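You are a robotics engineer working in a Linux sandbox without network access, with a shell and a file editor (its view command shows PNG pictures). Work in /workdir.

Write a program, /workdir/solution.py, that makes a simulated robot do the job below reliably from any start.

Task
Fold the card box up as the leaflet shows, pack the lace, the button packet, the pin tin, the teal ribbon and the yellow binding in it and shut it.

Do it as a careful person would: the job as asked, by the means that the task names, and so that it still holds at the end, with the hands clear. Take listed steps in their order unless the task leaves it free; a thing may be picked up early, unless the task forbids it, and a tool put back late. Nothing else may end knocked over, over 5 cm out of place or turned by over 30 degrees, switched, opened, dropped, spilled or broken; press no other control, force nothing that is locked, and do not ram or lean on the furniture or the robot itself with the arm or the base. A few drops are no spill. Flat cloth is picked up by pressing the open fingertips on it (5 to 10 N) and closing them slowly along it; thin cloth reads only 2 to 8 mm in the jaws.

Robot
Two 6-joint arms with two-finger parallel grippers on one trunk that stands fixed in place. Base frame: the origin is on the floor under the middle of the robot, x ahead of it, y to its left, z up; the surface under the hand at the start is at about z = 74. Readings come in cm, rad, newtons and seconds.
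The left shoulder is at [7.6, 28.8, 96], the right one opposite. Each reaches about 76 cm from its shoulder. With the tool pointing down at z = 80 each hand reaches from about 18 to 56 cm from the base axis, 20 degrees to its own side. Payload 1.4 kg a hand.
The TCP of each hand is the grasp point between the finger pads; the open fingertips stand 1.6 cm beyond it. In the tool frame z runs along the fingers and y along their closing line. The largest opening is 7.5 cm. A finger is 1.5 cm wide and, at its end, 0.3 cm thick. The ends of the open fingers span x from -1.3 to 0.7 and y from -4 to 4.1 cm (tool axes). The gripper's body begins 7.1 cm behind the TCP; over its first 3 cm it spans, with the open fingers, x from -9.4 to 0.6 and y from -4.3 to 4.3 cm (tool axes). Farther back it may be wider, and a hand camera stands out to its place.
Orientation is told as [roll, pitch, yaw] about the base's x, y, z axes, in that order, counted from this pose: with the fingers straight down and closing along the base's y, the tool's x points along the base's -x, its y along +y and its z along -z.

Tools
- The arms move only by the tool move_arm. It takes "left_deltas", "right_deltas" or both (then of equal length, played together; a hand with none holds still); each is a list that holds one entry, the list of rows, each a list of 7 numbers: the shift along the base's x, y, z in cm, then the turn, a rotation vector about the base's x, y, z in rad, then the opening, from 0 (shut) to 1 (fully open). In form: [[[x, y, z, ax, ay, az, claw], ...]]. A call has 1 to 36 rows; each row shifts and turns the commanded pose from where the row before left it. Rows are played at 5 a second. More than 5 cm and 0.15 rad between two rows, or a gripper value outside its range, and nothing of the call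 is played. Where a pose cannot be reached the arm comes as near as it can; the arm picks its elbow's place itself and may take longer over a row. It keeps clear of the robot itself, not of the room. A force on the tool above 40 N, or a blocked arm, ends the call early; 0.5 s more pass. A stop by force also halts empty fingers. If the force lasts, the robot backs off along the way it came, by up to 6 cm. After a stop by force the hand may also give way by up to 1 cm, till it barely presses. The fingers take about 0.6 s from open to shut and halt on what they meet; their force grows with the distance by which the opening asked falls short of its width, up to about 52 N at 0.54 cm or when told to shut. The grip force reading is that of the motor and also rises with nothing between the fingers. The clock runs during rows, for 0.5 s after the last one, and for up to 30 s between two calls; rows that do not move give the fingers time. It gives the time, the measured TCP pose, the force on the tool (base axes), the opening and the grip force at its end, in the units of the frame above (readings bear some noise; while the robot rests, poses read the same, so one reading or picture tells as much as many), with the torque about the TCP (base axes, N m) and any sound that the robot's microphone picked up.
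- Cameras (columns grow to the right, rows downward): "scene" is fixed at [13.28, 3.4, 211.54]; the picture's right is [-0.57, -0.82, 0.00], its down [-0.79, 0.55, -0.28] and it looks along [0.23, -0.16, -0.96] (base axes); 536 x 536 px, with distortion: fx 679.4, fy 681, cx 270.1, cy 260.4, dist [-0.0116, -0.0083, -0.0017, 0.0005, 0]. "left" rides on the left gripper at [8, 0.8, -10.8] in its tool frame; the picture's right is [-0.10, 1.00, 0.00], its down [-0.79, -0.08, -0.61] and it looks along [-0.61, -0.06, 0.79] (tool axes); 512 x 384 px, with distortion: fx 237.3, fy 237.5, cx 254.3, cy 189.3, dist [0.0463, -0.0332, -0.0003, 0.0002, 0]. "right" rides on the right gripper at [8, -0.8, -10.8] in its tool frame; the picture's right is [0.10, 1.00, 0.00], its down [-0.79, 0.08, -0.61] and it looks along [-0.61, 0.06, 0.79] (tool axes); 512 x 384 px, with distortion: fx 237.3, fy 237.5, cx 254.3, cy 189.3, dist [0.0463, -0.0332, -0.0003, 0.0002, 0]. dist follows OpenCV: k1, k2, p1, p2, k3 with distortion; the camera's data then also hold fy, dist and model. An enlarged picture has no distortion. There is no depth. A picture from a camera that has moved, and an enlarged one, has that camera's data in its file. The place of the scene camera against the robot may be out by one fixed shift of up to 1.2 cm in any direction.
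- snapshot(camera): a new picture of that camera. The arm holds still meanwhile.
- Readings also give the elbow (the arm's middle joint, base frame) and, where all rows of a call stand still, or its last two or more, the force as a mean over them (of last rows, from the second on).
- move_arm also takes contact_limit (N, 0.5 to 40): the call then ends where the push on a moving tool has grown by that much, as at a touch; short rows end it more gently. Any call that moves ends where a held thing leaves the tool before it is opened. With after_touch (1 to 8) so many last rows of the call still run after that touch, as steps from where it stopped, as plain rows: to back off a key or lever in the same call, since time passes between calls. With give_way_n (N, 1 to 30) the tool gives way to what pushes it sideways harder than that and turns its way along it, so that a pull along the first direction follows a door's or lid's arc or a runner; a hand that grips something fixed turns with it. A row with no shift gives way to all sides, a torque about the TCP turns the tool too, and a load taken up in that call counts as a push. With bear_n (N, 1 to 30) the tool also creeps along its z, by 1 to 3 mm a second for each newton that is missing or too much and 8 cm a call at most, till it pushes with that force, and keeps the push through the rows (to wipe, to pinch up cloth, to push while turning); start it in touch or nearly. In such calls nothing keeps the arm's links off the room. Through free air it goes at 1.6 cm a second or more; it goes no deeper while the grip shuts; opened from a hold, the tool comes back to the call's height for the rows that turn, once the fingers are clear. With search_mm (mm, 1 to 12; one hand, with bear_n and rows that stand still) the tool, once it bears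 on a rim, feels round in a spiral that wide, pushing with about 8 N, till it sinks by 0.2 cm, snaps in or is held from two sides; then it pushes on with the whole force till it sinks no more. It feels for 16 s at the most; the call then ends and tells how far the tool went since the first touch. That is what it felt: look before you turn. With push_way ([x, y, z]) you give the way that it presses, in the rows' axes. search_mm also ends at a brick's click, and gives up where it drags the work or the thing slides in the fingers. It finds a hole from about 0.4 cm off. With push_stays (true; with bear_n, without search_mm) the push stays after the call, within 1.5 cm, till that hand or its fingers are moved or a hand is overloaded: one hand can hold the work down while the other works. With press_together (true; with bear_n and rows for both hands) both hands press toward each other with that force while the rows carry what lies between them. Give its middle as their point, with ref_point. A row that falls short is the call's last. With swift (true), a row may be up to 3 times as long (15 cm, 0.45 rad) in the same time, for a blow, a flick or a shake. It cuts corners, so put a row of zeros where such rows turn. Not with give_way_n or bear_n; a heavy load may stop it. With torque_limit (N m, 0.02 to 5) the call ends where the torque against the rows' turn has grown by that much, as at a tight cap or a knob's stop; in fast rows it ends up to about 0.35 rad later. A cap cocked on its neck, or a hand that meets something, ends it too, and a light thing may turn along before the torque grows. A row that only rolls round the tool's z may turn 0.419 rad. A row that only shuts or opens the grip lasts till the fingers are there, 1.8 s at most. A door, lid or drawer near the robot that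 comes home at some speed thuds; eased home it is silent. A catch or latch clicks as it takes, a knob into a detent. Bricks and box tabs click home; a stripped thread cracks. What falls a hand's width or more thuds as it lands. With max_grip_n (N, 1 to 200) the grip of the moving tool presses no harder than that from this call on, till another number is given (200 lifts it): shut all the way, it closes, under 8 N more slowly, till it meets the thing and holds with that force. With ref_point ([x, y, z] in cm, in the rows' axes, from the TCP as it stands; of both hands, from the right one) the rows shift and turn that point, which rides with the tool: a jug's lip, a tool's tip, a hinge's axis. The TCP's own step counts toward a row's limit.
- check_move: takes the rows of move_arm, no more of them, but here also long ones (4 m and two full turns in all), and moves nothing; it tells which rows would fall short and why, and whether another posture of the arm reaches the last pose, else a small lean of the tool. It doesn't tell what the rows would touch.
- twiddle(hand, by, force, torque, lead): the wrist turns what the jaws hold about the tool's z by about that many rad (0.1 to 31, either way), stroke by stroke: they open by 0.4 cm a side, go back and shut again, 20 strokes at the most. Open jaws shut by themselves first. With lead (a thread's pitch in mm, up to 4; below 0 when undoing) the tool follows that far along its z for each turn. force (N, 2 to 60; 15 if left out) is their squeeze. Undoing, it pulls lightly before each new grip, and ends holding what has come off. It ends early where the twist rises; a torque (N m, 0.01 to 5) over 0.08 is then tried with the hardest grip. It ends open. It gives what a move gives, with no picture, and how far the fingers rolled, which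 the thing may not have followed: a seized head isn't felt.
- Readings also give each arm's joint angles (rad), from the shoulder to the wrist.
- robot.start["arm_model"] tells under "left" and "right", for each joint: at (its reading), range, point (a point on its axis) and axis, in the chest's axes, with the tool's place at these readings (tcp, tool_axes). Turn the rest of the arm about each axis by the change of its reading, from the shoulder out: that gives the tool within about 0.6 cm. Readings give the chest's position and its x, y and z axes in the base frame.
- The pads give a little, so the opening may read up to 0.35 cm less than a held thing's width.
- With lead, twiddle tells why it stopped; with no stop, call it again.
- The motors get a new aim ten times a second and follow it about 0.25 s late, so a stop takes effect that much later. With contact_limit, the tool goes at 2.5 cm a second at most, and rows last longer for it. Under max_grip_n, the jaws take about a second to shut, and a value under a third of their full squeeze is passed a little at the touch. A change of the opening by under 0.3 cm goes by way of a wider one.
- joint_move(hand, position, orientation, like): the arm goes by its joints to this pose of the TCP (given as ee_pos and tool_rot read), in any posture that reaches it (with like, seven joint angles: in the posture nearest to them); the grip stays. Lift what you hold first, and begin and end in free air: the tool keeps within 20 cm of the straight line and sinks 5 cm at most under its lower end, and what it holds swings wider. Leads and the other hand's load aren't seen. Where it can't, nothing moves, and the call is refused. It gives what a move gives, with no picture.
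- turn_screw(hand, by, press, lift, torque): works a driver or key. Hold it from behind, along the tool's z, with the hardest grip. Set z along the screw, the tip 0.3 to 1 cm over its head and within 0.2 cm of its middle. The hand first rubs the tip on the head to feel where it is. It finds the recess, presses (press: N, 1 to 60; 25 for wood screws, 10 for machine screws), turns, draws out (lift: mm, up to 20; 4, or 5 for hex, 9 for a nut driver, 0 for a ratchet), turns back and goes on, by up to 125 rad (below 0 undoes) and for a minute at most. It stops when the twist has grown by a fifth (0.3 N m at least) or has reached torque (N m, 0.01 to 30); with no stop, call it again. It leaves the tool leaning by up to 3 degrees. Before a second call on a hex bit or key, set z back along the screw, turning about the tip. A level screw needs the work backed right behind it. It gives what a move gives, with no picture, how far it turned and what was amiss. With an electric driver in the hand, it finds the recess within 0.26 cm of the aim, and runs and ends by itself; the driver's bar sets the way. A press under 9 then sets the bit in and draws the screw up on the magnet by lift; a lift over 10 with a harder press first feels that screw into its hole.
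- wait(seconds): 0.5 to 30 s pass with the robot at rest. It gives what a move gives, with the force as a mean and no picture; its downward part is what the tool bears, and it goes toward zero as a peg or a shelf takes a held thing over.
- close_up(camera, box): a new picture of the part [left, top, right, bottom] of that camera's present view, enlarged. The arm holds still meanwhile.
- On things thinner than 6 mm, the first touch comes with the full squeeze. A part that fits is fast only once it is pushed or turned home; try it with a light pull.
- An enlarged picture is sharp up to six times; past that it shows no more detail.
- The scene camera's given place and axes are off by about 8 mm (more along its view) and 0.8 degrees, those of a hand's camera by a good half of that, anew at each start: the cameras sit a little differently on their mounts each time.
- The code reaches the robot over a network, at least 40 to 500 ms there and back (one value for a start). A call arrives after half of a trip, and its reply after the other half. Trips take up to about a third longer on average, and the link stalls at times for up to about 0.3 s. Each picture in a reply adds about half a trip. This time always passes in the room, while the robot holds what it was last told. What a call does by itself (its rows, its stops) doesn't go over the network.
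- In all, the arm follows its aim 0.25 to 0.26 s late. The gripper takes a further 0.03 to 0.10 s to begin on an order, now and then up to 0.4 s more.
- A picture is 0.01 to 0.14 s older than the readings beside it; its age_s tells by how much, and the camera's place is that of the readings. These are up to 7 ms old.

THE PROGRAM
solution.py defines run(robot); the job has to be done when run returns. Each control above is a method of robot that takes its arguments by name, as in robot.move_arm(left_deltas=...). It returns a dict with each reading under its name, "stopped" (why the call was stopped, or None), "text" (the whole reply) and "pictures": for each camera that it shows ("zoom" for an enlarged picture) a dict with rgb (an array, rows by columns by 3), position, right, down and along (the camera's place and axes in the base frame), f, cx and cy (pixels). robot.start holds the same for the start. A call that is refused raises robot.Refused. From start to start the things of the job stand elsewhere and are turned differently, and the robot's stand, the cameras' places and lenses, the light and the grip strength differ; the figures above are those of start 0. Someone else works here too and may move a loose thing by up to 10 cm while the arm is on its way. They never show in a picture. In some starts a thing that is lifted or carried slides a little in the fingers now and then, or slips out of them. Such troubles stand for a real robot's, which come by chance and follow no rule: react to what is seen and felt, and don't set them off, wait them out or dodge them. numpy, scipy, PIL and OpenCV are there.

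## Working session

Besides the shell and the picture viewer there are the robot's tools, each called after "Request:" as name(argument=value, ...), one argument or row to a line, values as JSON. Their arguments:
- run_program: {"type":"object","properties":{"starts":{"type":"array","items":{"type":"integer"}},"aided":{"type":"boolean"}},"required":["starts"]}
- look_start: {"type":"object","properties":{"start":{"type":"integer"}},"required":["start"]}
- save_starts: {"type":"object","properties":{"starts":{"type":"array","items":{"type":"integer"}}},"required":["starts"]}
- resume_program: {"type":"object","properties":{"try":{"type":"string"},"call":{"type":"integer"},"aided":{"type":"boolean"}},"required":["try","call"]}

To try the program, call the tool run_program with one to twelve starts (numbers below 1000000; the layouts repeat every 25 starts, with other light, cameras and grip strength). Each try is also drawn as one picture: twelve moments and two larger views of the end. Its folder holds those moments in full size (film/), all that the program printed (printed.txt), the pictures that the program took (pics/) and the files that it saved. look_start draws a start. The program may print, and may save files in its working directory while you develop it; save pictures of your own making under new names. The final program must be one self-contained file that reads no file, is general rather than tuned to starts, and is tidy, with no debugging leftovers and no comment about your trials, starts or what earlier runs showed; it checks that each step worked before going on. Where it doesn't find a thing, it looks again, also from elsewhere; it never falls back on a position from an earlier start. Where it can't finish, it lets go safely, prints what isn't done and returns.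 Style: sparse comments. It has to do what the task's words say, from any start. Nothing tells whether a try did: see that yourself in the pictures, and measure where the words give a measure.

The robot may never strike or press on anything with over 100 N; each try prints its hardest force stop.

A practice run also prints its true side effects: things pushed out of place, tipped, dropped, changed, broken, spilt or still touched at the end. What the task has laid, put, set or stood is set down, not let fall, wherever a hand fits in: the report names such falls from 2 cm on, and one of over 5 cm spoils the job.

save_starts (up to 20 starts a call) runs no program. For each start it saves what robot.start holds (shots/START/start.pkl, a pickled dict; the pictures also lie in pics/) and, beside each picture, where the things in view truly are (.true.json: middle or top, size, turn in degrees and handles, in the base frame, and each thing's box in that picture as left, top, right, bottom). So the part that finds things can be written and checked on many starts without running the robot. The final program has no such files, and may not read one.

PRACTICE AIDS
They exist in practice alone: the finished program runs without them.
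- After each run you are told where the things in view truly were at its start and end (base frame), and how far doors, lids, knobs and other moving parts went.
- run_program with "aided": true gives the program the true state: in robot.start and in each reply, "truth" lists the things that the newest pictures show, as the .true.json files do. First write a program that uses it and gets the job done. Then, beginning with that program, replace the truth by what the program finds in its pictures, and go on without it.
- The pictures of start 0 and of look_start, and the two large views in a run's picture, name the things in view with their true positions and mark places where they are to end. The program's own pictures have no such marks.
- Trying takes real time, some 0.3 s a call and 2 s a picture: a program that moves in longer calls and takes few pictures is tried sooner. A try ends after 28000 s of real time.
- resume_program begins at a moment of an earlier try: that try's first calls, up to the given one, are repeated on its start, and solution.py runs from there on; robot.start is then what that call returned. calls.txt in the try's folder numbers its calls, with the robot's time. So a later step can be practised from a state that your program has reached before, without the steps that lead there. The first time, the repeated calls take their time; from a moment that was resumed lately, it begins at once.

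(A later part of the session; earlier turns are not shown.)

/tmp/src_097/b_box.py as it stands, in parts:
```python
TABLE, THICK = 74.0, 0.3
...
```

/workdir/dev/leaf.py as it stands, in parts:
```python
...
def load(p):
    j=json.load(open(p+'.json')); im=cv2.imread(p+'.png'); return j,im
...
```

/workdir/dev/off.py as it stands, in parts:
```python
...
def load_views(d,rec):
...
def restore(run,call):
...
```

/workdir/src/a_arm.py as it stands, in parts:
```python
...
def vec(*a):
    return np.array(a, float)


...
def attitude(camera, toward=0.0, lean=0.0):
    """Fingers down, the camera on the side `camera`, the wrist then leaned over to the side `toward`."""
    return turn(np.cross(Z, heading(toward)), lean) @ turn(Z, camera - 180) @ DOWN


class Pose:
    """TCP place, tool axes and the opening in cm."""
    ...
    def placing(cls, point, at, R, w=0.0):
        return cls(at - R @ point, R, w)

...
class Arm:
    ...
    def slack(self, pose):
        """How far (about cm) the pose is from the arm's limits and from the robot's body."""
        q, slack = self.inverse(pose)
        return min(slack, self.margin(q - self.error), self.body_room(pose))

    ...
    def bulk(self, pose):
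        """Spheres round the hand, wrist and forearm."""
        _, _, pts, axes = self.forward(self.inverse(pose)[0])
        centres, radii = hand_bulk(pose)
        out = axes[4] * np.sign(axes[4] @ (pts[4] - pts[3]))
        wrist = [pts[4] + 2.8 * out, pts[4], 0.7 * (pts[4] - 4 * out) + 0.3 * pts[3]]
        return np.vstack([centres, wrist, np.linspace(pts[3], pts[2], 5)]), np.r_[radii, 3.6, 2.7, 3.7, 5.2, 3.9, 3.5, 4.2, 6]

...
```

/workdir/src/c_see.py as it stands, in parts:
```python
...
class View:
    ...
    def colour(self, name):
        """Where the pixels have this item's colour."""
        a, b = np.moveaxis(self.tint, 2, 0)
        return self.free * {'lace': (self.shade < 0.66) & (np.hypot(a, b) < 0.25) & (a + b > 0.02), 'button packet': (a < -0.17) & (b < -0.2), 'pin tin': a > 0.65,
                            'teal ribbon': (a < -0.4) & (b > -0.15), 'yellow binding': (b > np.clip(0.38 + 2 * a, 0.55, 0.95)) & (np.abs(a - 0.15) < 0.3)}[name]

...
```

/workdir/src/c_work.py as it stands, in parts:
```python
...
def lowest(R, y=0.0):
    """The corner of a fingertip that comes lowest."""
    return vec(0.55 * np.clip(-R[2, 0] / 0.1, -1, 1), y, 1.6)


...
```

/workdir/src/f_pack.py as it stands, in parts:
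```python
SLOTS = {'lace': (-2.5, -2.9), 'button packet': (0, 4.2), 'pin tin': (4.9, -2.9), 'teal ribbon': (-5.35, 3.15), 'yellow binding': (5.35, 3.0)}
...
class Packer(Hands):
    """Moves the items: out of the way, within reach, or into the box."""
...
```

```bash
cd /workdir && awk '/== found/{f=1} /== calibrated/{f=0} f' runs/109_start58/log.txt | cut -c1-170 | grep -v "  cal\|touch" | head -60; cat dev/vs.py
```

```text
== found | call 41 t87 cpu7 (51.1 7.8 7) 
   seen pin tin [-0.5   0.04] 
low r tip [-10.55 -24.75  -0.89] F [ 0.25  0.16 -1.54] w7.19 lag0.01 0.4 (51.1 7.8 7) 
  picked pin tin 4.63 of 4.8, level -0.89
put r tip [-13.01 -42.52  -0.88] F [ 0.33  0.12 -0.81] w4.63 lag0.00 0.2 (51.1 7.8 7) 
   look1 mis 0.00 off [-0.98  0.68] 1.5 
== cleared pin tin | call 71 t139 cpu8 (51.1 7.8 7) 
   seen pin tin [-1.1   0.04] 
   seen pin tin [-1.22 -0.15] 
low r tip [-12.89 -42.68  -0.84] F [ 0.36 -0.05 -1.95] w7.20 lag0.01 0.4 (51.1 7.8 7) 
  picked pin tin 4.65 of 4.8, level -0.84
put r tip [-17.04 -43.96  -0.7 ] F [ 0.5  -0.05 -2.17] w4.65 lag0.01 0.3 (51.1 7.8 7) 
   look2 mis 0.00 off [-0.98  0.63] 1.5 
== cleared pin tin | call 110 t206 cpu9 (51.1 7.8 7) 
   seen pin tin [-1.25  0.05] 
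   seen pin tin [-1.42 -0.07] 
low r tip [-16.65 -43.89  -0.74] F [ 0.52 -0.3  -3.11] w7.21 lag0.02 0.5 (51.1 7.8 7) 
  picked pin tin 4.60 of 4.8, level -0.74
put r tip [-10.92 -42.69  -0.78] F [ 0.13 -0.04 -1.  ] w4.60 lag0.01 0.3 (51.1 7.8 7) 
   look3 mis 0.00 off [-0.98  0.68] 1.5 
== cleared pin tin | call 149 t275 cpu11 (51.1 7.8 7) 
   seen pin tin [-1.22 -0.1 ] 
   seen pin tin [-1.28 -0.19] 
low r tip [-11.16 -42.88  -0.89] F [ 0.12 -0.09 -1.36] w6.01 lag0.01 0.4 (51.1 7.8 7) 
  picked pin tin 4.61 of 4.8, level -0.89
put r tip [ -4.83 -43.51  -0.79] F [-0.02  0.04 -0.58] w4.61 lag0.01 0.3 (51.1 7.8 7) 
   look4 mis 0.00 off [-1.    0.73] 1.4 
== cleared pin tin | call 188 t343 cpu13 (51.1 7.8 7) 
   seen pin tin [-1.05 -0.25] 
   seen pin tin [-1.16 -0.33] 
low r tip [ -4.1  -43.24  -1.03] F [-0.22 -0.11 -0.36] w7.22 lag0.01 0.3 (51.1 7.8 7) 
  picked pin tin 4.63 of 4.8, level -1.03
put r tip [ -8.92 -42.94  -0.84] F [-0.12 -0.11 -0.48] w4.63 lag0.02 0.3 (51.1 7.8 7) 
   look5 mis 0.00 off [-1.    0.73] 1.4 
== cleared pin tin | call 227 t414 cpu16 (51.1 7.8 7) 
   seen yellow binding [-0.95 -0.16] 
low r tip [ -0.57 -31.89  -1.04] F [-0.45  0.05 -0.05] w7.46 lag0.02 0.4 (51.1 7.8 7) 
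  picked yellow binding 4.95 of 5.0, level -1.04
put r tip [ -3.84 -51.54  -0.83] F [-0.48  0.15 -0.04] w4.95 lag0.02 0.5 (51.1 7.8 7) 
   look6 mis 0.00 off [-0.98  0.63] 1.5 
== cleared yellow binding | call 264 t481 cpu17 (51.1 7.8 7) 
   seen pin tin [-1.49 -0.22] 
   seen pin tin [-1.52 -0.11] 
low r tip [ -8.61 -43.17  -0.83] F [-0.02 -0.06 -0.88] w5.99 lag0.02 0.6 (51.1 7.8 7) 
  picked pin tin 4.61 of 4.8, level -0.83
put r tip [-14.19 -44.64  -0.74] F [-2.2   0.72  2.31] w4.61 lag0.02 0.8 (51.1 7.8 7) 
NOTE ['stopped in row 1 (right hand): the force on the tool passed its limit at 40 N (the readings are from after the stop); the commanded pose is now the measured one']
adrift right [ 0.14 -0.14  0.44] [-0.16 -0.6  -0.32  0.52  0.01  0.02]
adrift left [0.06 0.01 0.12] [ 0.01  0.14 -0.4   0.25  0.    0.02]
   look7 mis 0.00 off [-0.98  0.73] 1.5 
== cleared pin tin | call 303 t549 cpu19 (51.1 7.8 7) 
slid [-0.12 -0.78  0.11]
slid [0.14 0.01 0.05]
sighted [True, True, True]
== slid | call 324 t597 cpu22 (42.8 -6.6 0) 
   seen teal ribbon [-0.17  0.14] 
low r tip [17.93 -9.66 -0.78] F [ 0.53  0.17 -1.18] w7.47 lag0.01 0.4 (42.8 -6.6 0) 
  picked teal ribbon 4.87 of 5.0, level -0.78
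put r tip [ 11.05 -27.46  -0.7 ] F [ 0.39 -0.2  -1.13] w4.87 lag0.01 0.4 (42.8 -6.6 0) 
   look8 mis 0.00 off [-1.24  0.48] 0.4 
import sys; sys.path.insert(0,'dev')
from off import *
out=[]
for a in sys.argv[1:]:
    run,k=a.split(':'); d=glob.glob('runs/%s*'%run)[0]; rec=pickle.load(open('%s/sight%s.pkl'%(d,k),'rb')); v=load_views(d,rec)[0]
    g=rec['guess']; it=find_item([v],g['name'],norm(PLAN-g['p'],axis=2)<14,PLAN[...,0]<0); t=rec['things'][g['name']]
    img=np.clip(v.rgb,0,255).astype('u1')[...,::-1].copy(); m=np.dstack([v.colour(g['name'])*255,v.white*255,v.free*60]).astype('u1')
    c=np.round(v.project(it.p+Z if it else g['p'])).astype(int); M=np.float32([[2.5,0,160-2.5*c[0]],[0,2.5,120-2.5*c[1]]])
    ims=[cv2.warpAffine(x,M,(320,240)) for x in (img,m)]
    if it:
        for x in ims: cv2.polylines(x,[np.round((v.project(it.points(heights=[1.8]))-c)*2.5+(160,120)).astype('i4')],True,(255,0,255),1,cv2.LINE_AA)
        print(a,it.p[:2]-t['centre'][:2],wrap(it.yaw-t['yaw'],180),v.pose.p-it.p)
    out.append(np.vstack(ims))
while len(out)%5: out.append(out[0]*0)
cv2.imwrite('/tmp/a.png',np.vstack([np.hstack(out[i:i+5]) for i in range(0,len(out),5)]))
```

```bash
cd /workdir && python3 dev/vs.py 109_start43:2 109_start43:4 109_start26:5 109_start26:6 109_start26:7; python3 - <<'E'
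import sys; sys.path.insert(0,'dev')
from off import *
for run,ks in (('109_start26',range(1,12)),('109_start43',range(1,5))):
  for k in ks:
    try: rec=pickle.load(open('runs/%s/sight%d.pkl'%(run,k),'rb'))
    except: continue
    g=rec['guess']; print(run,k,g['name'],g['p'],rec['item'] and rec['item']['p'],rec['things'][g['name']]['centre'],rec['things'].get('leaflet',{}).get('centre'),rec['views'][0]['pose']['p'])
rec=pickle.load(open('runs/109_start43/sight2.pkl','rb')); v=load_views('runs/109_start43',rec)[0]
r2=pickle.load(open('runs/109_start26/sight7.pkl','rb')); v2=load_views('runs/109_start26',r2)[0]
cv2.imwrite('/tmp/b.png',np.vstack([np.hstack([cv2.imread(v.path),np.dstack([v.colour('lace')*255,v.white*255,v.free*60]).astype('u1')]),np.hstack([cv2.imread(v2.path)]*2)]))
E
```

```text
109_start26:5 [-0.8   0.65] 38.0 [-19.56  -0.28  11.85]
109_start26:6 [0.1  0.45] 38.0 [-19.63  -1.52   8.75]
109_start26:7 [0.  0.4] 39.0 [-19.33  -1.52   9.07]
109_start26 1 button packet [41.15 28.9  74.  ] [41.1  29.15 74.  ] [41.6, 28.6, 74.9] None [37.62 18.3  90.65]
109_start26 2 teal ribbon [ 57.  -29.7  74. ] [ 56.7 -29.6  74. ] [57.2, -30.0, 74.9] None [ 45.28 -30.58  90.78]
109_start26 3 lace [38.6 50.6 74. ] [38.9 50.4 74. ] [39.0, 49.8, 74.9] None [25.68 54.93 87.73]
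109_start26 4 button packet [37.95 34.25 74.  ] [37.8  33.95 74.  ] [38.4, 33.6, 74.9] None [36.43 46.16 90.78]
109_start26 5 pin tin [ 65.7 -23.4  74. ] [ 71.2  -25.15  74.  ] [72.0, -25.8, 74.9] None [ 51.64 -25.43  85.85]
109_start26 6 pin tin [ 75.15 -26.8   74.  ] [ 75.9  -26.65  74.  ] [75.8, -27.1, 74.9] None [ 56.27 -28.17  82.75]
109_start26 7 pin tin [ 75.2 -27.   74. ] [ 75.7 -26.9  74. ] [75.7, -27.3, 74.9] [78.6, 5.1, 87.3] [ 56.37 -28.42  83.07]
109_start26 8 pin tin [ 74.2  -26.75  74.  ] [ 75.3 -26.7  74. ] [75.3, -27.1, 74.9] [78.6, 5.1, 87.3] [ 55.38 -28.35  83.12]
109_start26 9 pin tin [ 74.2  -26.75  74.  ] [ 75.3  -26.85  74.  ] [75.3, -27.1, 74.9] [78.6, 5.1, 87.3] [ 55.33 -28.2   83.07]
109_start26 10 pin tin [ 73.5 -26.7  74. ] [ 74.7  -26.75  74.  ] [74.6, -27.2, 74.9] [78.6, 5.1, 87.3] [ 54.63 -28.19  83.05]
109_start26 11 pin tin [ 72.95 -27.05  74.  ] [ 74. -27.  74.] [74.0, -27.4, 74.9] [78.6, 5.1, 87.3] [ 54.45 -28.5   84.43]
109_start43 1 yellow binding [ 38.95 -33.    74.  ] [ 39.  -32.7  74. ] [38.1, -33.3, 74.9] [75.8, 8.1, 87.3] [ 27.77 -32.81  90.94]
109_start43 2 lace [63. 46. 74.] None [45.1, 38.0, 74.9] [75.8, 8.1, 87.3] [51.06 43.24 87.63]
109_start43 3 lace [61.2 46.4 74. ] None [45.1, 38.0, 74.9] [75.8, 8.1, 87.3] [50.49 40.31 87.55]
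109_start43 4 lace [61.  46.3 74. ] None [45.1, 38.0, 74.9] [75.8, 8.1, 87.3] [46.12 42.46 89.07]
```

View /tmp/b.png

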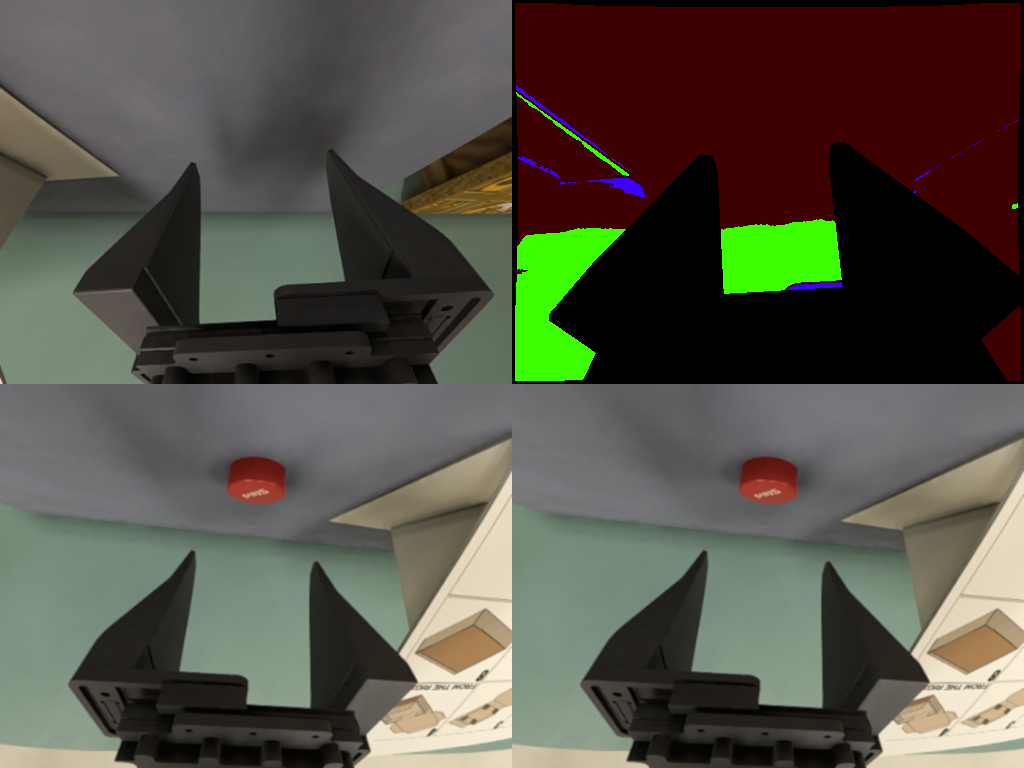

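View /workdir/runs/109_start26/film.png

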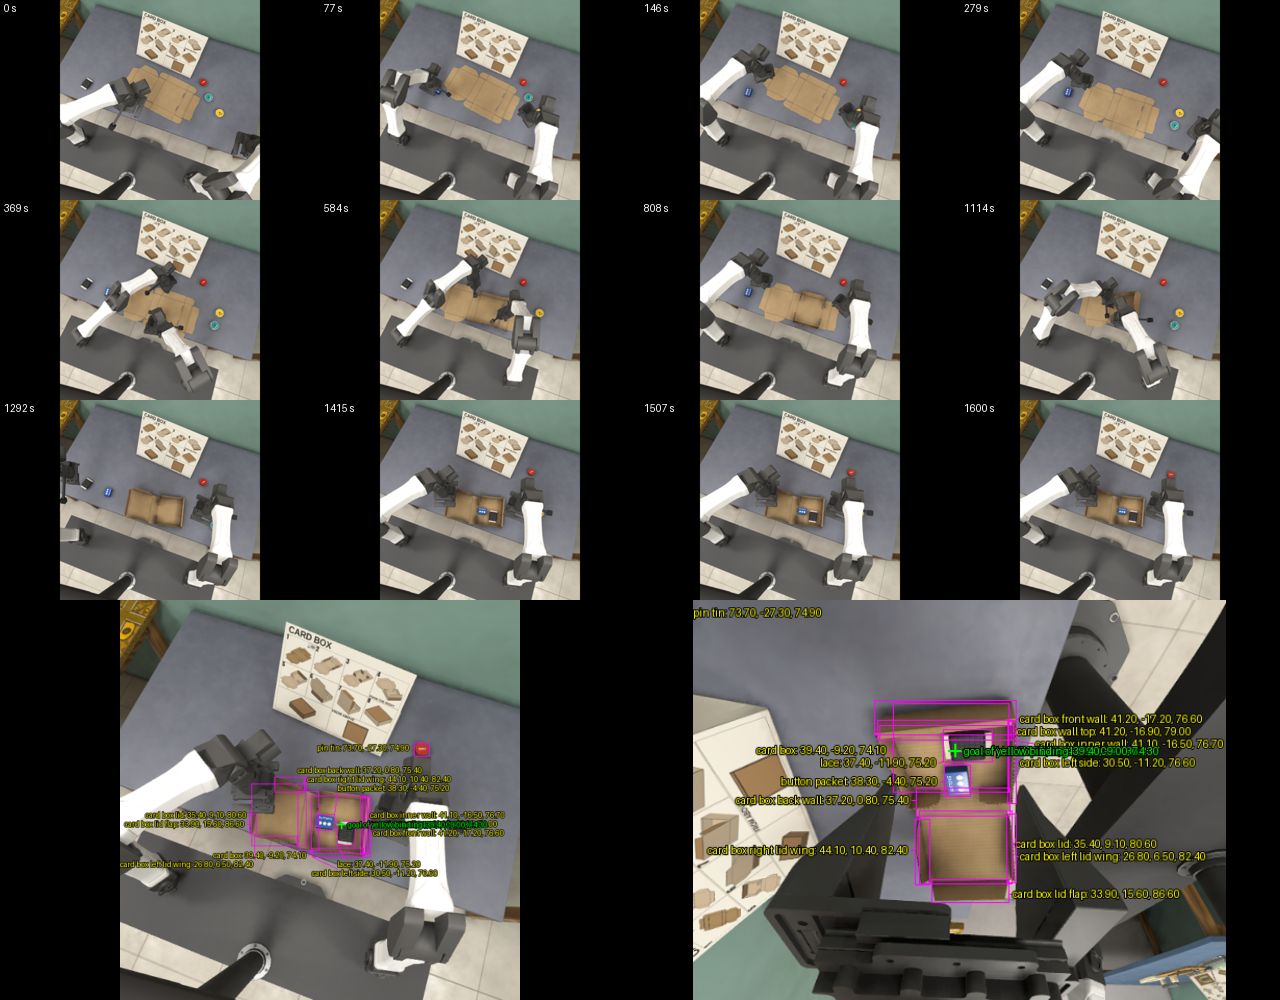

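```bash
cd /workdir && cat > /tmp/e5.py <<'E'
import sys; sys.path.insert(0,'/workdir/dev')
from off import *
p=restore('109_start26',679); P_=Packer(p); arm=p.rig.right
print(arm.foot,arm.upper,arm.fore,arm.wrist,arm.hand,arm.offset)
for cam in (0,45,90,-45,-90):
  out=[]
  for lean in (15,30,37,45,50,55,60,65):
    best=0
    for r in np.arange(40,80,0.25):
        spot=vec(*(arm.foot+r*X)[:2],TABLE+0.4)
        R=attitude(180+cam,180,lean); pose=Pose.placing(lowest(R),spot,R)
        if arm.slack(pose)>0.5: best=r; c,rad_=arm.bulk(pose); low=(c[:,2]-rad_)[[3,4,5,9,10,11,*range(12,len(c))]].min()-TABLE
    out.append('%d: %.1f (%.1f)'%(lean,best,low))
  print(cam,out)
import json
rs=[]
for s in range(20):
    T=json.load(open(glob.glob('shots/%d/pics/*scene.true.json'%s)[0]))
    T=T if isinstance(T,list) else T.get('things',T)
    rs+= [round(min(np.hypot(t['centre'][0]-7.6,t['centre'][1]-y) for y in (28.8,-28.8)),1) for t in T if t['name'] in SLOTS]
print(sorted(rs)[-25:])
E
python3 /tmp/e5.py; grep -n "pack lace" -B6 runs/108_start30/log.txt | cut -c1-120 | head -50
```

```text
[  6.01 -29.99  95.98] 26.396323566813862 25.218693411530534 7.403372127677983 [ 4.4   0.   16.63] 2.0060151380606026
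0 ['15: 54.8 (8.0)', '30: 61.5 (6.5)', '37: 64.5 (4.8)', '45: 67.5 (2.8)', '50: 69.5 (1.5)', '55: 71.0 (0.2)', '60: 72.5 (-1.2)', '65: 73.8 (-2.5)']
45 ['15: 56.0 (7.6)', '30: 62.5 (6.6)', '37: 65.5 (5.9)', '45: 68.5 (4.4)', '50: 70.2 (3.2)', '55: 71.8 (2.0)', '60: 73.0 (0.7)', '65: 74.0 (-0.5)']
90 ['15: 59.2 (6.7)', '30: 65.8 (5.2)', '37: 68.2 (4.4)', '45: 70.8 (3.3)', '50: 72.2 (2.6)', '55: 73.2 (1.8)', '60: 74.2 (1.1)', '65: 75.0 (0.3)']
-45 ['15: 56.0 (7.6)', '30: 62.5 (6.6)', '37: 65.5 (5.9)', '45: 68.5 (4.4)', '50: 70.2 (3.2)', '55: 71.8 (2.0)', '60: 73.0 (0.7)', '65: 74.0 (-0.5)']
-90 ['15: 59.2 (6.7)', '30: 65.8 (5.2)', '37: 68.2 (4.4)', '45: 70.8 (3.3)', '50: 72.2 (2.6)', '55: 73.2 (1.8)', '60: 74.2 (1.1)', '65: 75.0 (0.3)']
[np.float64(51.7), np.float64(51.7), np.float64(53.0), np.float64(53.3), np.float64(54.5), np.float64(54.9), np.float64(55.4), np.float64(56.1), np.float64(56.2), np.float64(56.9), np.float64(57.0), np.float64(57.5), np.float64(57.6), np.float64(59.0), np.float64(59.0), np.float64(59.2), np.float64(59.2), np.float64(60.9), np.float64(61.4), np.float64(61.7), np.float64(62.5), np.float64(63.3), np.float64(63.5), np.float64(63.5), np.float64(66.4)]
208-grip l tip [-0.22 26.71 11.22] F [ 2.24 -4.82 -2.39] w0.19 lag0.01 0.3 (38.6 -9.0 11) fl0
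209-twisted l tip [-0.22 24.2  12.39] F [ 0.33 -0.71  0.23] w0.19 lag0.05 0.3 (38.6 -9.0 11) fl108
210-   look18 mis 0.04 off [0.25 0.5 ] 1.0 
211-== fold_flap flap | call 623 t1150 cpu81 (38.6 -9.0 11) nW90? fW89? nF90 fF90 nB92? fB89? F90 I179 B33? nw85 fw84 fl
212-   seen lace [-0.03  0.08] 0
213-   look19 mis 0.05 off [0.23 0.5 ] 1.2 
214:== pack lace | call 639 t1173 cpu82 (38.6 -9.0 11) nW90 fW89 nF90? fF90? nB92? fB89? F90 I179 B33 nw85 fw84 fl54
215-   seen lace [-0.01 -0.08] -2
216-   look20 mis 0.05 off [0.23 0.55] 1.2 
217:== pack lace | call 655 t1196 cpu84 (38.6 -9.0 11) nW90 fW89 nF90? fF90? nB92? fB89? F90 I179 B33 nw85 fw84 fl54
218-   seen lace [ 0.2  -0.03] 0
219-   look21 mis 0.05 off [0.18 0.7 ] 1.2 
220:== pack lace | call 671 t1221 cpu85 (38.6 -9.0 11) nW90 fW89 nF90? fF90? nB92? fB89? F90 I179 B33 nw85 fw84 fl54
221-   seen lace [ 0.31 -0.52] 0
222-low l tip [25.89 48.53 -0.2 ] F [ 0.56 -0.64 -1.78] w7.49 lag0.01 0.6 (38.6 -9.0 11) nW90 fW89 nF90? fF90? nB92 fB89
223-  picked lace 4.95 of 5.0, level -0.20
224-put l tip [24.35 55.28 -0.13] F [ 0.9  -0.29 -1.75] w4.95 lag0.01 0.5 (38.6 -9.0 11) nW90 fW89 nF90? fF90? nB92 fB89
225-   look22 mis 0.05 off [0.18 0.7 ] 1.2 
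226:== pack lace | call 701 t1261 cpu87 (38.6 -9.0 11) nW90 fW89 nF90? fF90? nB92? fB89? F90 I179 B33 nw85 fw84 fl54
227-   seen lace [ 0.65 -0.53] -7
228-low l tip [24.71 55.09 -0.19] F [ 1.45 -0.16 -2.54] w7.46 lag0.01 0.6 (38.6 -9.0 11) nW90 fW89 nF90? fF90? nB92 fB89
229-  picked lace 5.21 of 5.0, level -0.19
230-  over slot: box [ 0.12 -0.36  0.25] 0.4 shift [ 0.14 -0.38  0.  ]
231-put l tip [-2.15 -2.66  0.58] F [ 1.08 -1.11 -3.02] w5.20 lag0.03 0.8 (38.6 -9.0 11) nW90 fW89 nF90? fF90? nB92 fB88
232-   look23 mis 0.05 off [0.18 0.95] 1.4 
233:== pack lace | call 732 t1311 cpu89 (38.6 -9.4 12) nW90 fW89 nF90? fF90? nB92? fB88? F90 I179 B32? nw85 fw84 fl54
```

```bash
cd /workdir; cat src/f_pack.py; cat src/g_job.py
```

```text
SLOTS = {'lace': (-2.5, -2.9), 'button packet': (0, 4.2), 'pin tin': (4.9, -2.9), 'teal ribbon': (-5.35, 3.15), 'yellow binding': (5.35, 3.0)}
CROSSWISE = {'button packet': 90}


def packed(item, box):
    u, v, _ = box.local(item.points()).T
    return np.abs(u).max() < 9.7 and -8.1 < v.min() and v.max() < 9.6


class Packer(Hands):
    """Moves the items: out of the way, within reach, or into the box."""

    def pinch(self, p, side, lean, w=0.0):
        """The hand with its pads round this point of the table."""
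        R = attitude(side, side, lean)
        return Pose(vec(*(p - finger_section(R, 0.7).mean(0))[:2], p[2] + 0.2 - (R @ lowest(R))[2]), R, w)

    def slot(self, name, lean):
        return self.pinch(self.box.at(*SLOTS[name], THICK), self.box.yaw + 180, lean)

    def room(self, pose, name):
        points = np.vstack([hand_points(pose), pose.at((8.1, 0, -11.9)) - 2 * Z])
        return min([self.box.clearance(points)] + [item.distance(points) for item in self.place.items.values() if item.name != name])

    def grasp(self, item, leans, packing=False):
        """The best way to take the item: arm, camera side, lean, the width between the pads and the opening."""
        options, retries = [], self.place.retries
        random = np.random.default_rng(retries)
        for arm, lean in itertools.product(self.rig.arms, leans):
            home, reach = bearing(arm.foot - item.p), arm.slack(self.slot(item.name, lean).shifted(6 * Z)) if packing else 9
            turns = np.arange(0, 360, 180 if packing or item.size[0] > 6.5 else 90) + CROSSWISE.get(item.name, 0)
            if item.round:
                turns = np.arange(-90, 91, 22.5) + home - item.yaw
            for t, spare in itertools.product(turns, (2.4, 1.2)):
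                width = item.size[int(t % 180 == 0)]
                pose = self.pinch(item.p, item.yaw + t, lean, min(OPEN, width + spare))
                slack = min(arm.slack(pose), arm.slack(pose.shifted(5 * Z)), reach - 1)
                if slack > 1 + max(0, retries - 1) / 2 * packing:
                    merit = min(slack, 3 + retries) + 4 * min(self.room(pose, item.name), 0.8) + spare - abs(lean - 15) / 8 - width - abs(wrap(item.yaw + t - home)) / 90
                    options.append((merit - max(0, arm.sign * item.p[1]) / 5 + 0.3 * retries * random.normal(), arm, item.yaw + t, lean, width, pose.w))
        return max(options, key=lambda o: o[0])[1:] if options else None

    def sight(self, arm, item, over):
        """Looks at the item from the pose over it; None if it isn't there."""
        self.rig.travel(arm, over, self.height(arm.pose.p, over.p))
        view = self.place.eyes.view(arm.name)
        found = self.place.find([view], item.name, norm(PLAN - item.p, axis=2) < 14)
        seen(self.place, found, view, item)
        if found:
            self.place.items[item.name] = found
        return found

    def height(self, a, b):
        """How high the fingertips must go to pass over the box between these points."""
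        corners = np.vstack([self.box.changed({'flap': flap - self.box.angle['flap']}).corners() for flap in (0, 50)])
        near = norm(corners[:, None, :2] - np.linspace(a, b, 15)[:, :2], axis=2).min(1) < 13
        return max([TABLE + 2.3, *corners[near, 2]]) + 2.5

    def pick(self, item, leans, packing=False):
        """Takes the item and lifts it a little; gives the arm and the lean."""
        rig = self.rig
        for _ in range(3):
            if not (grasp := self.grasp(item, leans, packing)):
                return None
            arm, side, lean, width, w = grasp
            before, item = item, self.sight(arm, item, self.pinch(item.p, side, lean, OPEN).shifted(6.5 * Z))
            if item is None:
                return None
            swing = 0 if item.round else wrap(item.yaw - before.yaw, 180)
            pose = self.pinch(item.p + THICK * Z * (self.box.clearance(item.p, above=0) < 0.3), side + swing, lean, w)
            if norm(item.p - before.p) < 2 and abs(swing) < 20 and arm.slack(pose) > 0.3:
                pose = rig.descend(arm, pose, (4, 3))
                low = rig.touch(arm, pose.shifted(-0.2 * Z), lowest(pose.R), 1.4)
                trace(arm, lowest(pose.R), 'low')
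                if low.p[2] < pose.p[2] + 0.8:
                    pose = pose.shifted((low.p[2] + 0.15 - pose.p[2]) * Z)
                    rig.go(arm, pose)
                    rig.squeeze(arm, 18)
                    log('  picked', item.name, '%.2f of %.1f, level %.2f' % (arm.width, width, low.at(lowest(pose.R))[2] - TABLE))
                    if abs(arm.width - width + 0.1) < 0.55 and rig.go(arm, pose.shifted(1.5 * Z).opened(0), step=1.0):
                        return arm, lean
                    rig.go(arm, pose, snap=True, hold=2)
                rig.let_up(arm, 5)
                return None

    def over_slot(self, arm, name, pose):
        """Sees the box through the carrying hand's camera, and gives the pose that truly puts the item in its slot."""
        view, box = self.place.eyes.view(arm.name), self.box
        found = fit_box([view], box, fixed=PANELS, moves=[dict(zip('xyz', 0.1 * unit(box.at(0, 0, 3) - view.pose.p))), {'z': 0.1}])
        shift = (found.at(*SLOTS[name]) - box.at(*SLOTS[name])) * (1, 1, 0)
        log('  over slot: box', (found.origin - box.origin) @ box.R, '%.1f' % (found.yaw - box.yaw), 'shift', shift @ box.R)
        return pose.shifted(shift * (norm(shift) < 2.5))

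    def put(self, arm, pose, name=None):
        """Carries the held item to the pose, or, if it is named, to its slot there, and sets it down."""
        rig, width, tip = self.rig, arm.width, lowest(pose.R)
        height = self.height(arm.pose.p, pose.p)
        if gap(arm.bulk(pose), rig.other(arm).bulk(rig.other(arm).pose)) < 8:
            rig.park(rig.other(arm))
        way = rig.route(arm, pose.shifted(self.box.R @ (-5 - SLOTS[name][0], 0, 5.8) if name else 4.5 * Z), height, 2.5)
        if way and rig.go(arm, *way, step=2.8, swing=0.1) and arm.width > width - 0.7:
            if name:
                pose = self.over_slot(arm, name, pose)
            for u, v in ((0, 0), (0.7, 0), (-0.7, 0), (0, 0.7), (0, -0.7), (0, 0)):  # it may come down on a neighbour's rim
                rig.go(arm, Pose(vec(*arm.pose.p[:2], max(arm.pose.p[2], pose.p[2] + 3.5)), pose.R))
                low = rig.touch(arm, rig.descend(arm, pose.shifted(self.box.R @ (u, v, 0)), (arm.pose.p[2] - pose.p[2], 3.2, 2.3)), tip, 1.4)
                trace(arm, tip, 'put')
                if low.p[2] < pose.p[2] + 0.7:
                    break
            rig.go(arm, low)
        elif arm.width > width - 0.7:
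            log('  stopped', way is None, arm.width)
            here = arm.pose.opened(0)
            rig.go(arm, rig.touch(arm, here.shifted((TABLE + 0.2 - here.at(lowest(here.R))[2]) * Z), lowest(here.R), 1.4))
        else:
            log('  lost')
        rig.send(arm, [arm.sent.opened(max(1.0, arm.width + 0.85))], snap=True, hold=2)
        rig.let_up(arm, 6)

    def free_spot(self, arm, item, lean):
        """The hand's pose at the nearest free place for the item that the work does not need."""
        place, options = self.place, []
        views = [place.eyes.view('scene'), *place.views[1:]]
        for lookout, spacing in ((None, 9.5), ((28, 38), 9.5), ((30, 22), 8)):
            views += place.survey(arm, *lookout) if lookout else []
            bare = sum(cv2.blur(view.plan(view.table * view.free), (15, 15)) for view in views)
            bare = bare / np.maximum(0.5, sum(cv2.blur(view.plan(view.free), (15, 15)) for view in views))
            for p in PLAN[::4, ::4][(within((max(place.edge + 7, 28), -56), (56, 54)) & (bare > 0.8))[::4, ::4]]:
                there = Item(item.name, p, bearing(arm.foot - p))
                if all(norm(other.p - p) > spacing for other in place.items.values() if other.name != item.name) and not in_the_way(there, place, 1.5):
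                    pose = self.pinch(p, there.yaw, lean)
                    ease = min(arm.slack(pose), arm.slack(self.pinch(p, there.yaw, 15)), 4)
                    if ease > 1.5:
                        options.append((3 * ease - norm(p - item.p), pose))
            if options:
                return max(options, key=lambda o: o[0])[1]
        raise Trouble('no free place for the ' + item.name)

    def draw_near(self, item):
        """Presses two fingertips on an item that lies too far off to be gripped, and draws it toward the arm."""
        rig, arm = self.rig, min(self.rig.arms, key=lambda arm: norm(arm.foot - item.p))
        home = bearing(arm.foot - item.p)
        for lean in range(10, 51, 5):
            R = attitude(home, home, lean)
            if arm.slack(Pose.placing(lowest(R), item.p + 1.5 * Z, R)) > 1:
                break
        if item := self.sight(arm, item, Pose.placing(lowest(R), item.p + 7 * Z + 4 * heading(home), R, OPEN)):
            pose = Pose.placing(lowest(R), item.p + Item.HEIGHT * Z + 0.7 * heading(home), R, 2.0)
            others = [other.p for other in self.place.items.values() if other.name != item.name]
            pulls = [d * heading(home + a) for d in (5, 9, 13) for a in (-40, -20, 0, 20, 40)]

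            def merit(pull):
                line = np.linspace(item.p, item.p + pull, 5)[1:]
                room = min([self.box.clearance(line, above=0) - 5] + [norm(line - p, axis=1).min() - 7.5 for p in others])
                return 5 * min(room, 0.5) - max(44, norm((item.p + pull - arm.foot)[:2])) - norm(pull) / 10
            pull = max(pulls, key=merit)
            rig.go(arm, pose.shifted(2.5 * Z), snap=True)
            pose = rig.touch(arm, pose, lowest(R))
            rig.send(arm, [arm.pushing(pose.shifted(t * pull), lowest(R), 1.5 * t * unit(pull) - 4 * Z) for t in np.linspace(0, 1, 6)], step=1.0, swing=0.06)
            rig.let_up(arm, 5)
            self.place.items[item.name] = Item(item.name, item.p + pull, item.yaw)

    def set_aside(self, name):
        item = self.place.items[name]
        if not (grasp := self.grasp(item, (0, 15, 25, 35, 45))):
            return self.draw_near(item)
        pose = self.free_spot(grasp[0], item, grasp[2])
        if held := self.pick(item, [grasp[2]]):
            arm = held[0]
            self.put(arm, pose if arm is grasp[0] else self.pinch(self.place.items[name].p, bearing(arm.pose.R[:, 0]), held[1]))

    def move(self, _):
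        if not self.drag(home_of(self.place)):
            if self.box.angle['back'] > 15:
                raise Trouble('the box is out of reach')
            self.slide(home_of(self.place))

    def pack(self, name):
        item, leans = self.place.items[name], (15, 22, 30, 37)
        if not self.grasp(item, leans, True):
            return self.set_aside(name)
        if held := self.pick(item, leans, True):
            self.put(held[0], self.slot(name, held[1]), name)


LID_HOME = Box((39, -9), 11)


def home_of(place):
    """Where the box is best worked on; flat, its near wall either overhangs the table's edge or lies well on the table."""
    if place.tabs >= 2:
        return LID_HOME
    if min(place.box.angle[wall] for wall in SIDES) > 55:
        return Box((39, -8), 0)
    return Box((min(39.7, place.edge + 11.8) if place.edge > 26.2 else max(39.5, place.edge + 16.3), -8), 0)


def in_the_way(item, place, margin=0.0):
    """Whether the item lies where the blank slides or the fingers work."""
    box, points, goal = place.box, item.points(), home_of(place)
    way = [Box(box.origin + t * (goal.origin - box.origin), box.yaw + t * (goal.yaw - box.yaw)) for t in (0.2, 0.4, 0.6, 0.8)]
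    return (min(b.clearance(points, above=0) for b in (goal, LID_HOME)) < 5 + margin or
            min(b.clearance(points, above=0) for b in way) < 0.7 + margin or box.clearance(points, above=0) < 3 * margin - 0.1)


EARS = ('far back ear', 'near back ear', 'near front ear', 'far front ear')


def let_go(rig):
    """Opens whatever grips the card, and lifts hands that are still down."""
    for arm in sorted(rig.arms, key=lambda arm: arm.holding):
        if arm.width > arm.sent.w + 0.15:
            rig.send(arm, [arm.order(arm.pose.opened(min(OPEN, arm.width + 2)))], snap=True, hold=2)
    for arm in 2 * sorted(rig.arms, key=lambda arm: arm.holding):
        low = TABLE + 7 - arm.pose.at(finger_points(arm.width))[:, 2].min()
        if arm.holding or low > 1 or norm(arm.sent.p - arm.reading.p) > 1.5:
            rig.let_up(arm, max(2, low))


def prepare(place):
    """Finds everything, clears the working area, slides the blank into it, and calibrates the arms there."""
    rig, slides, waiting, moved = place.rig, 0, list(place.rig.arms), []
    place.find_blank(True)
    place.find_items(SLOTS)
    if any(in_the_way(item, place) for item in place.items.values()):
        for arm in rig.arms:
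            x, y = min(42, place.box.origin[0]), place.box.origin[1] + 6 - 10 * arm.sign
            place.calibrate(arm, [(x, y, camera, 0, 15, False) for camera in (65, -65)])
        place.pictures()
        place.find_items(SLOTS)
    mark('found', place)
    for _ in range(24):
        goal, crowding = home_of(place), [name for name, item in place.items.items() if in_the_way(item, place)]
        try:
            if crowding:
                place.retries = moved.count(crowding[0])
                moved.append(crowding[0])
                Packer(place).set_aside(crowding[0])
                place.look()
                mark('cleared ' + crowding[0], place)
            elif max(norm(place.box.origin - goal.origin) / 1.2, abs(place.box.yaw) / 3.5) > (1 if slides < 4 else 2.2):
                slides += 1
                Hands(place).slide(goal)
                place.box = goal
                place.find_blank()
                mark('slid', place)
            elif waiting:
                arm, slides = waiting[0], 4
                stances = (((2, -4), 0, 0, 0, True), ((-2, 4), 85, 0, 12, False), ((5, 0), -85, 0, 15, True),
                           ((0, 12 - 14 * arm.sign), -45, -80, 35, False), ((4, 9 - 12 * arm.sign), 30, 70, 25, True))
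                if place.calibrate(arm, [(*place.box.at(*spot)[:2], *rest) for spot, *rest in stances]):
                    waiting.remove(arm)
            else:
                place.look()
                return mark('calibrated', place)
        except Trouble as trouble:
            log('TROUBLE', trouble)
            let_go(rig)
            place.find_blank(True)
        place.find_items(SLOTS)
    raise Trouble('the blank cannot be brought into place')


def next_step(place, tries):
    """The first step that is not yet done: its method, its subject, the angles it should leave, and other panels it may move."""
    box, a, tray, lid = place.box, place.box.angle, Tray(place), Lid(place)
    locked = place.tabs >= 2 and a['front'] > 75
    if not locked:
        for wall in SIDES if a['near wall'] > 15 > a['far wall'] else SIDES[::-1]:
            ears = [ear for ear in EARS if ear[0] == wall[0]]
            if a[wall] < 55 and max(a[ear] for ear in ears) < 50:
                return tray.wall, wall, {wall: 84}, ears
        for wall in SIDES:
            if a[wall] < ((86, 80, 74, -99) if a['front'] > 28 else (70, 62, -99, -99))[tries['stand_wall', wall]] and a['inner'] < 50:
                return tray.stand_wall, wall, {wall: 85}, []
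        for ear in EARS:
            if a[ear] < 68:
                return tray.fold_ear, ear, {ear: 84}, []
        if a['front'] < 28:
            return tray.raise_front, 'front', {'front': 45}, []
        return tray.roll_front, 'front', {'front': 52, 'inner': 100}, []
    if a['back'] + a['lid'] > 173:
        return None
    if a['back'] < 22 and max(a[name] for name in LID_FLAPS) < 36:
        for ear in EARS[:2]:
            if a[ear] < (85, 78, -99)[tries['fold_ear', ear]]:
                return tray.fold_ear, ear, {ear: 88}, []
        return lid.raise_back, 'back', {'back': 37, 'lid': 4}, []
    if a['back'] + a['lid'] < 140:
        for name, least, rest in (('near wing', 72, 84), ('far wing', 72, 84), ('flap', 36, 55)):
            if a[name] < least:
                return lid.fold_flap if name == 'flap' else lid.fold_wing, name, {name: rest}, []
        place.find_items(SLOTS)
        for name in SLOTS:
            if name not in place.items:
                raise Trouble('the %s is not found' % name)
            if not packed(place.items[name], box):
                return Packer(place).pack, name, {}, []
        if tries['spread_walls', 'walls'] <= tries['shut', 'lid']:
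            return lid.spread_walls, 'walls', {}, []
    return lid.shut, 'lid', {'back': 88, 'lid': 92, 'flap': 87, 'near wing': 88, 'far wing': 88}, []


def work(place):
    counts, stuck = collections.defaultdict(collections.Counter), False
    while step := next_step(place, tries := counts[sum(a > 28 for a in place.box.angle.values())]):
        method, subject, expected, loose = step
        box, goal = place.box, home_of(place)
        off = max(norm(box.origin - goal.origin) / 2.5, abs(box.yaw - goal.yaw) / 5.5)
        if off > (0.3 if stuck else 1) and box.angle['lid'] < 70 and tries['move', 'box'] < 4:
            method, subject, expected, loose = Packer(place).move, 'box', {}, []
        key, stuck = (method.__name__, subject), False
        place.retries = tries[key]
        tries[key] += 1
        if tries[key] > (7 if subject in SLOTS else DEV.get('tries', 4)) and subject != 'box':
            raise Trouble('%s %s does not succeed' % key)
        DEV['watch'] = [*expected, *loose, *SIDES * (subject in ('lid', 'walls'))]
        try:
            if felt := method(subject):
                box.angle.update(felt)
                expected = {}
            if subject == 'box':
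                place.box = Box(goal.origin, goal.yaw, box.angle)
        except Trouble as trouble:
            log('TROUBLE', trouble)
            expected, loose, stuck = {}, [*expected, *loose], True
        let_go(place.rig)
        place.look(expected, loose)
        mark('%s %s' % key, place)


def run(robot):
    place = start_place(robot)
    try:
        if not DEV.get('base'):
            prepare(place)
        work(place)
        log('DONE')
    except (Trouble, robot.Refused) as trouble:
        log('GIVEN UP', trouble)
        with contextlib.suppress(Trouble, robot.Refused):
            let_go(place.rig)
        print('Not done:', trouble)
```

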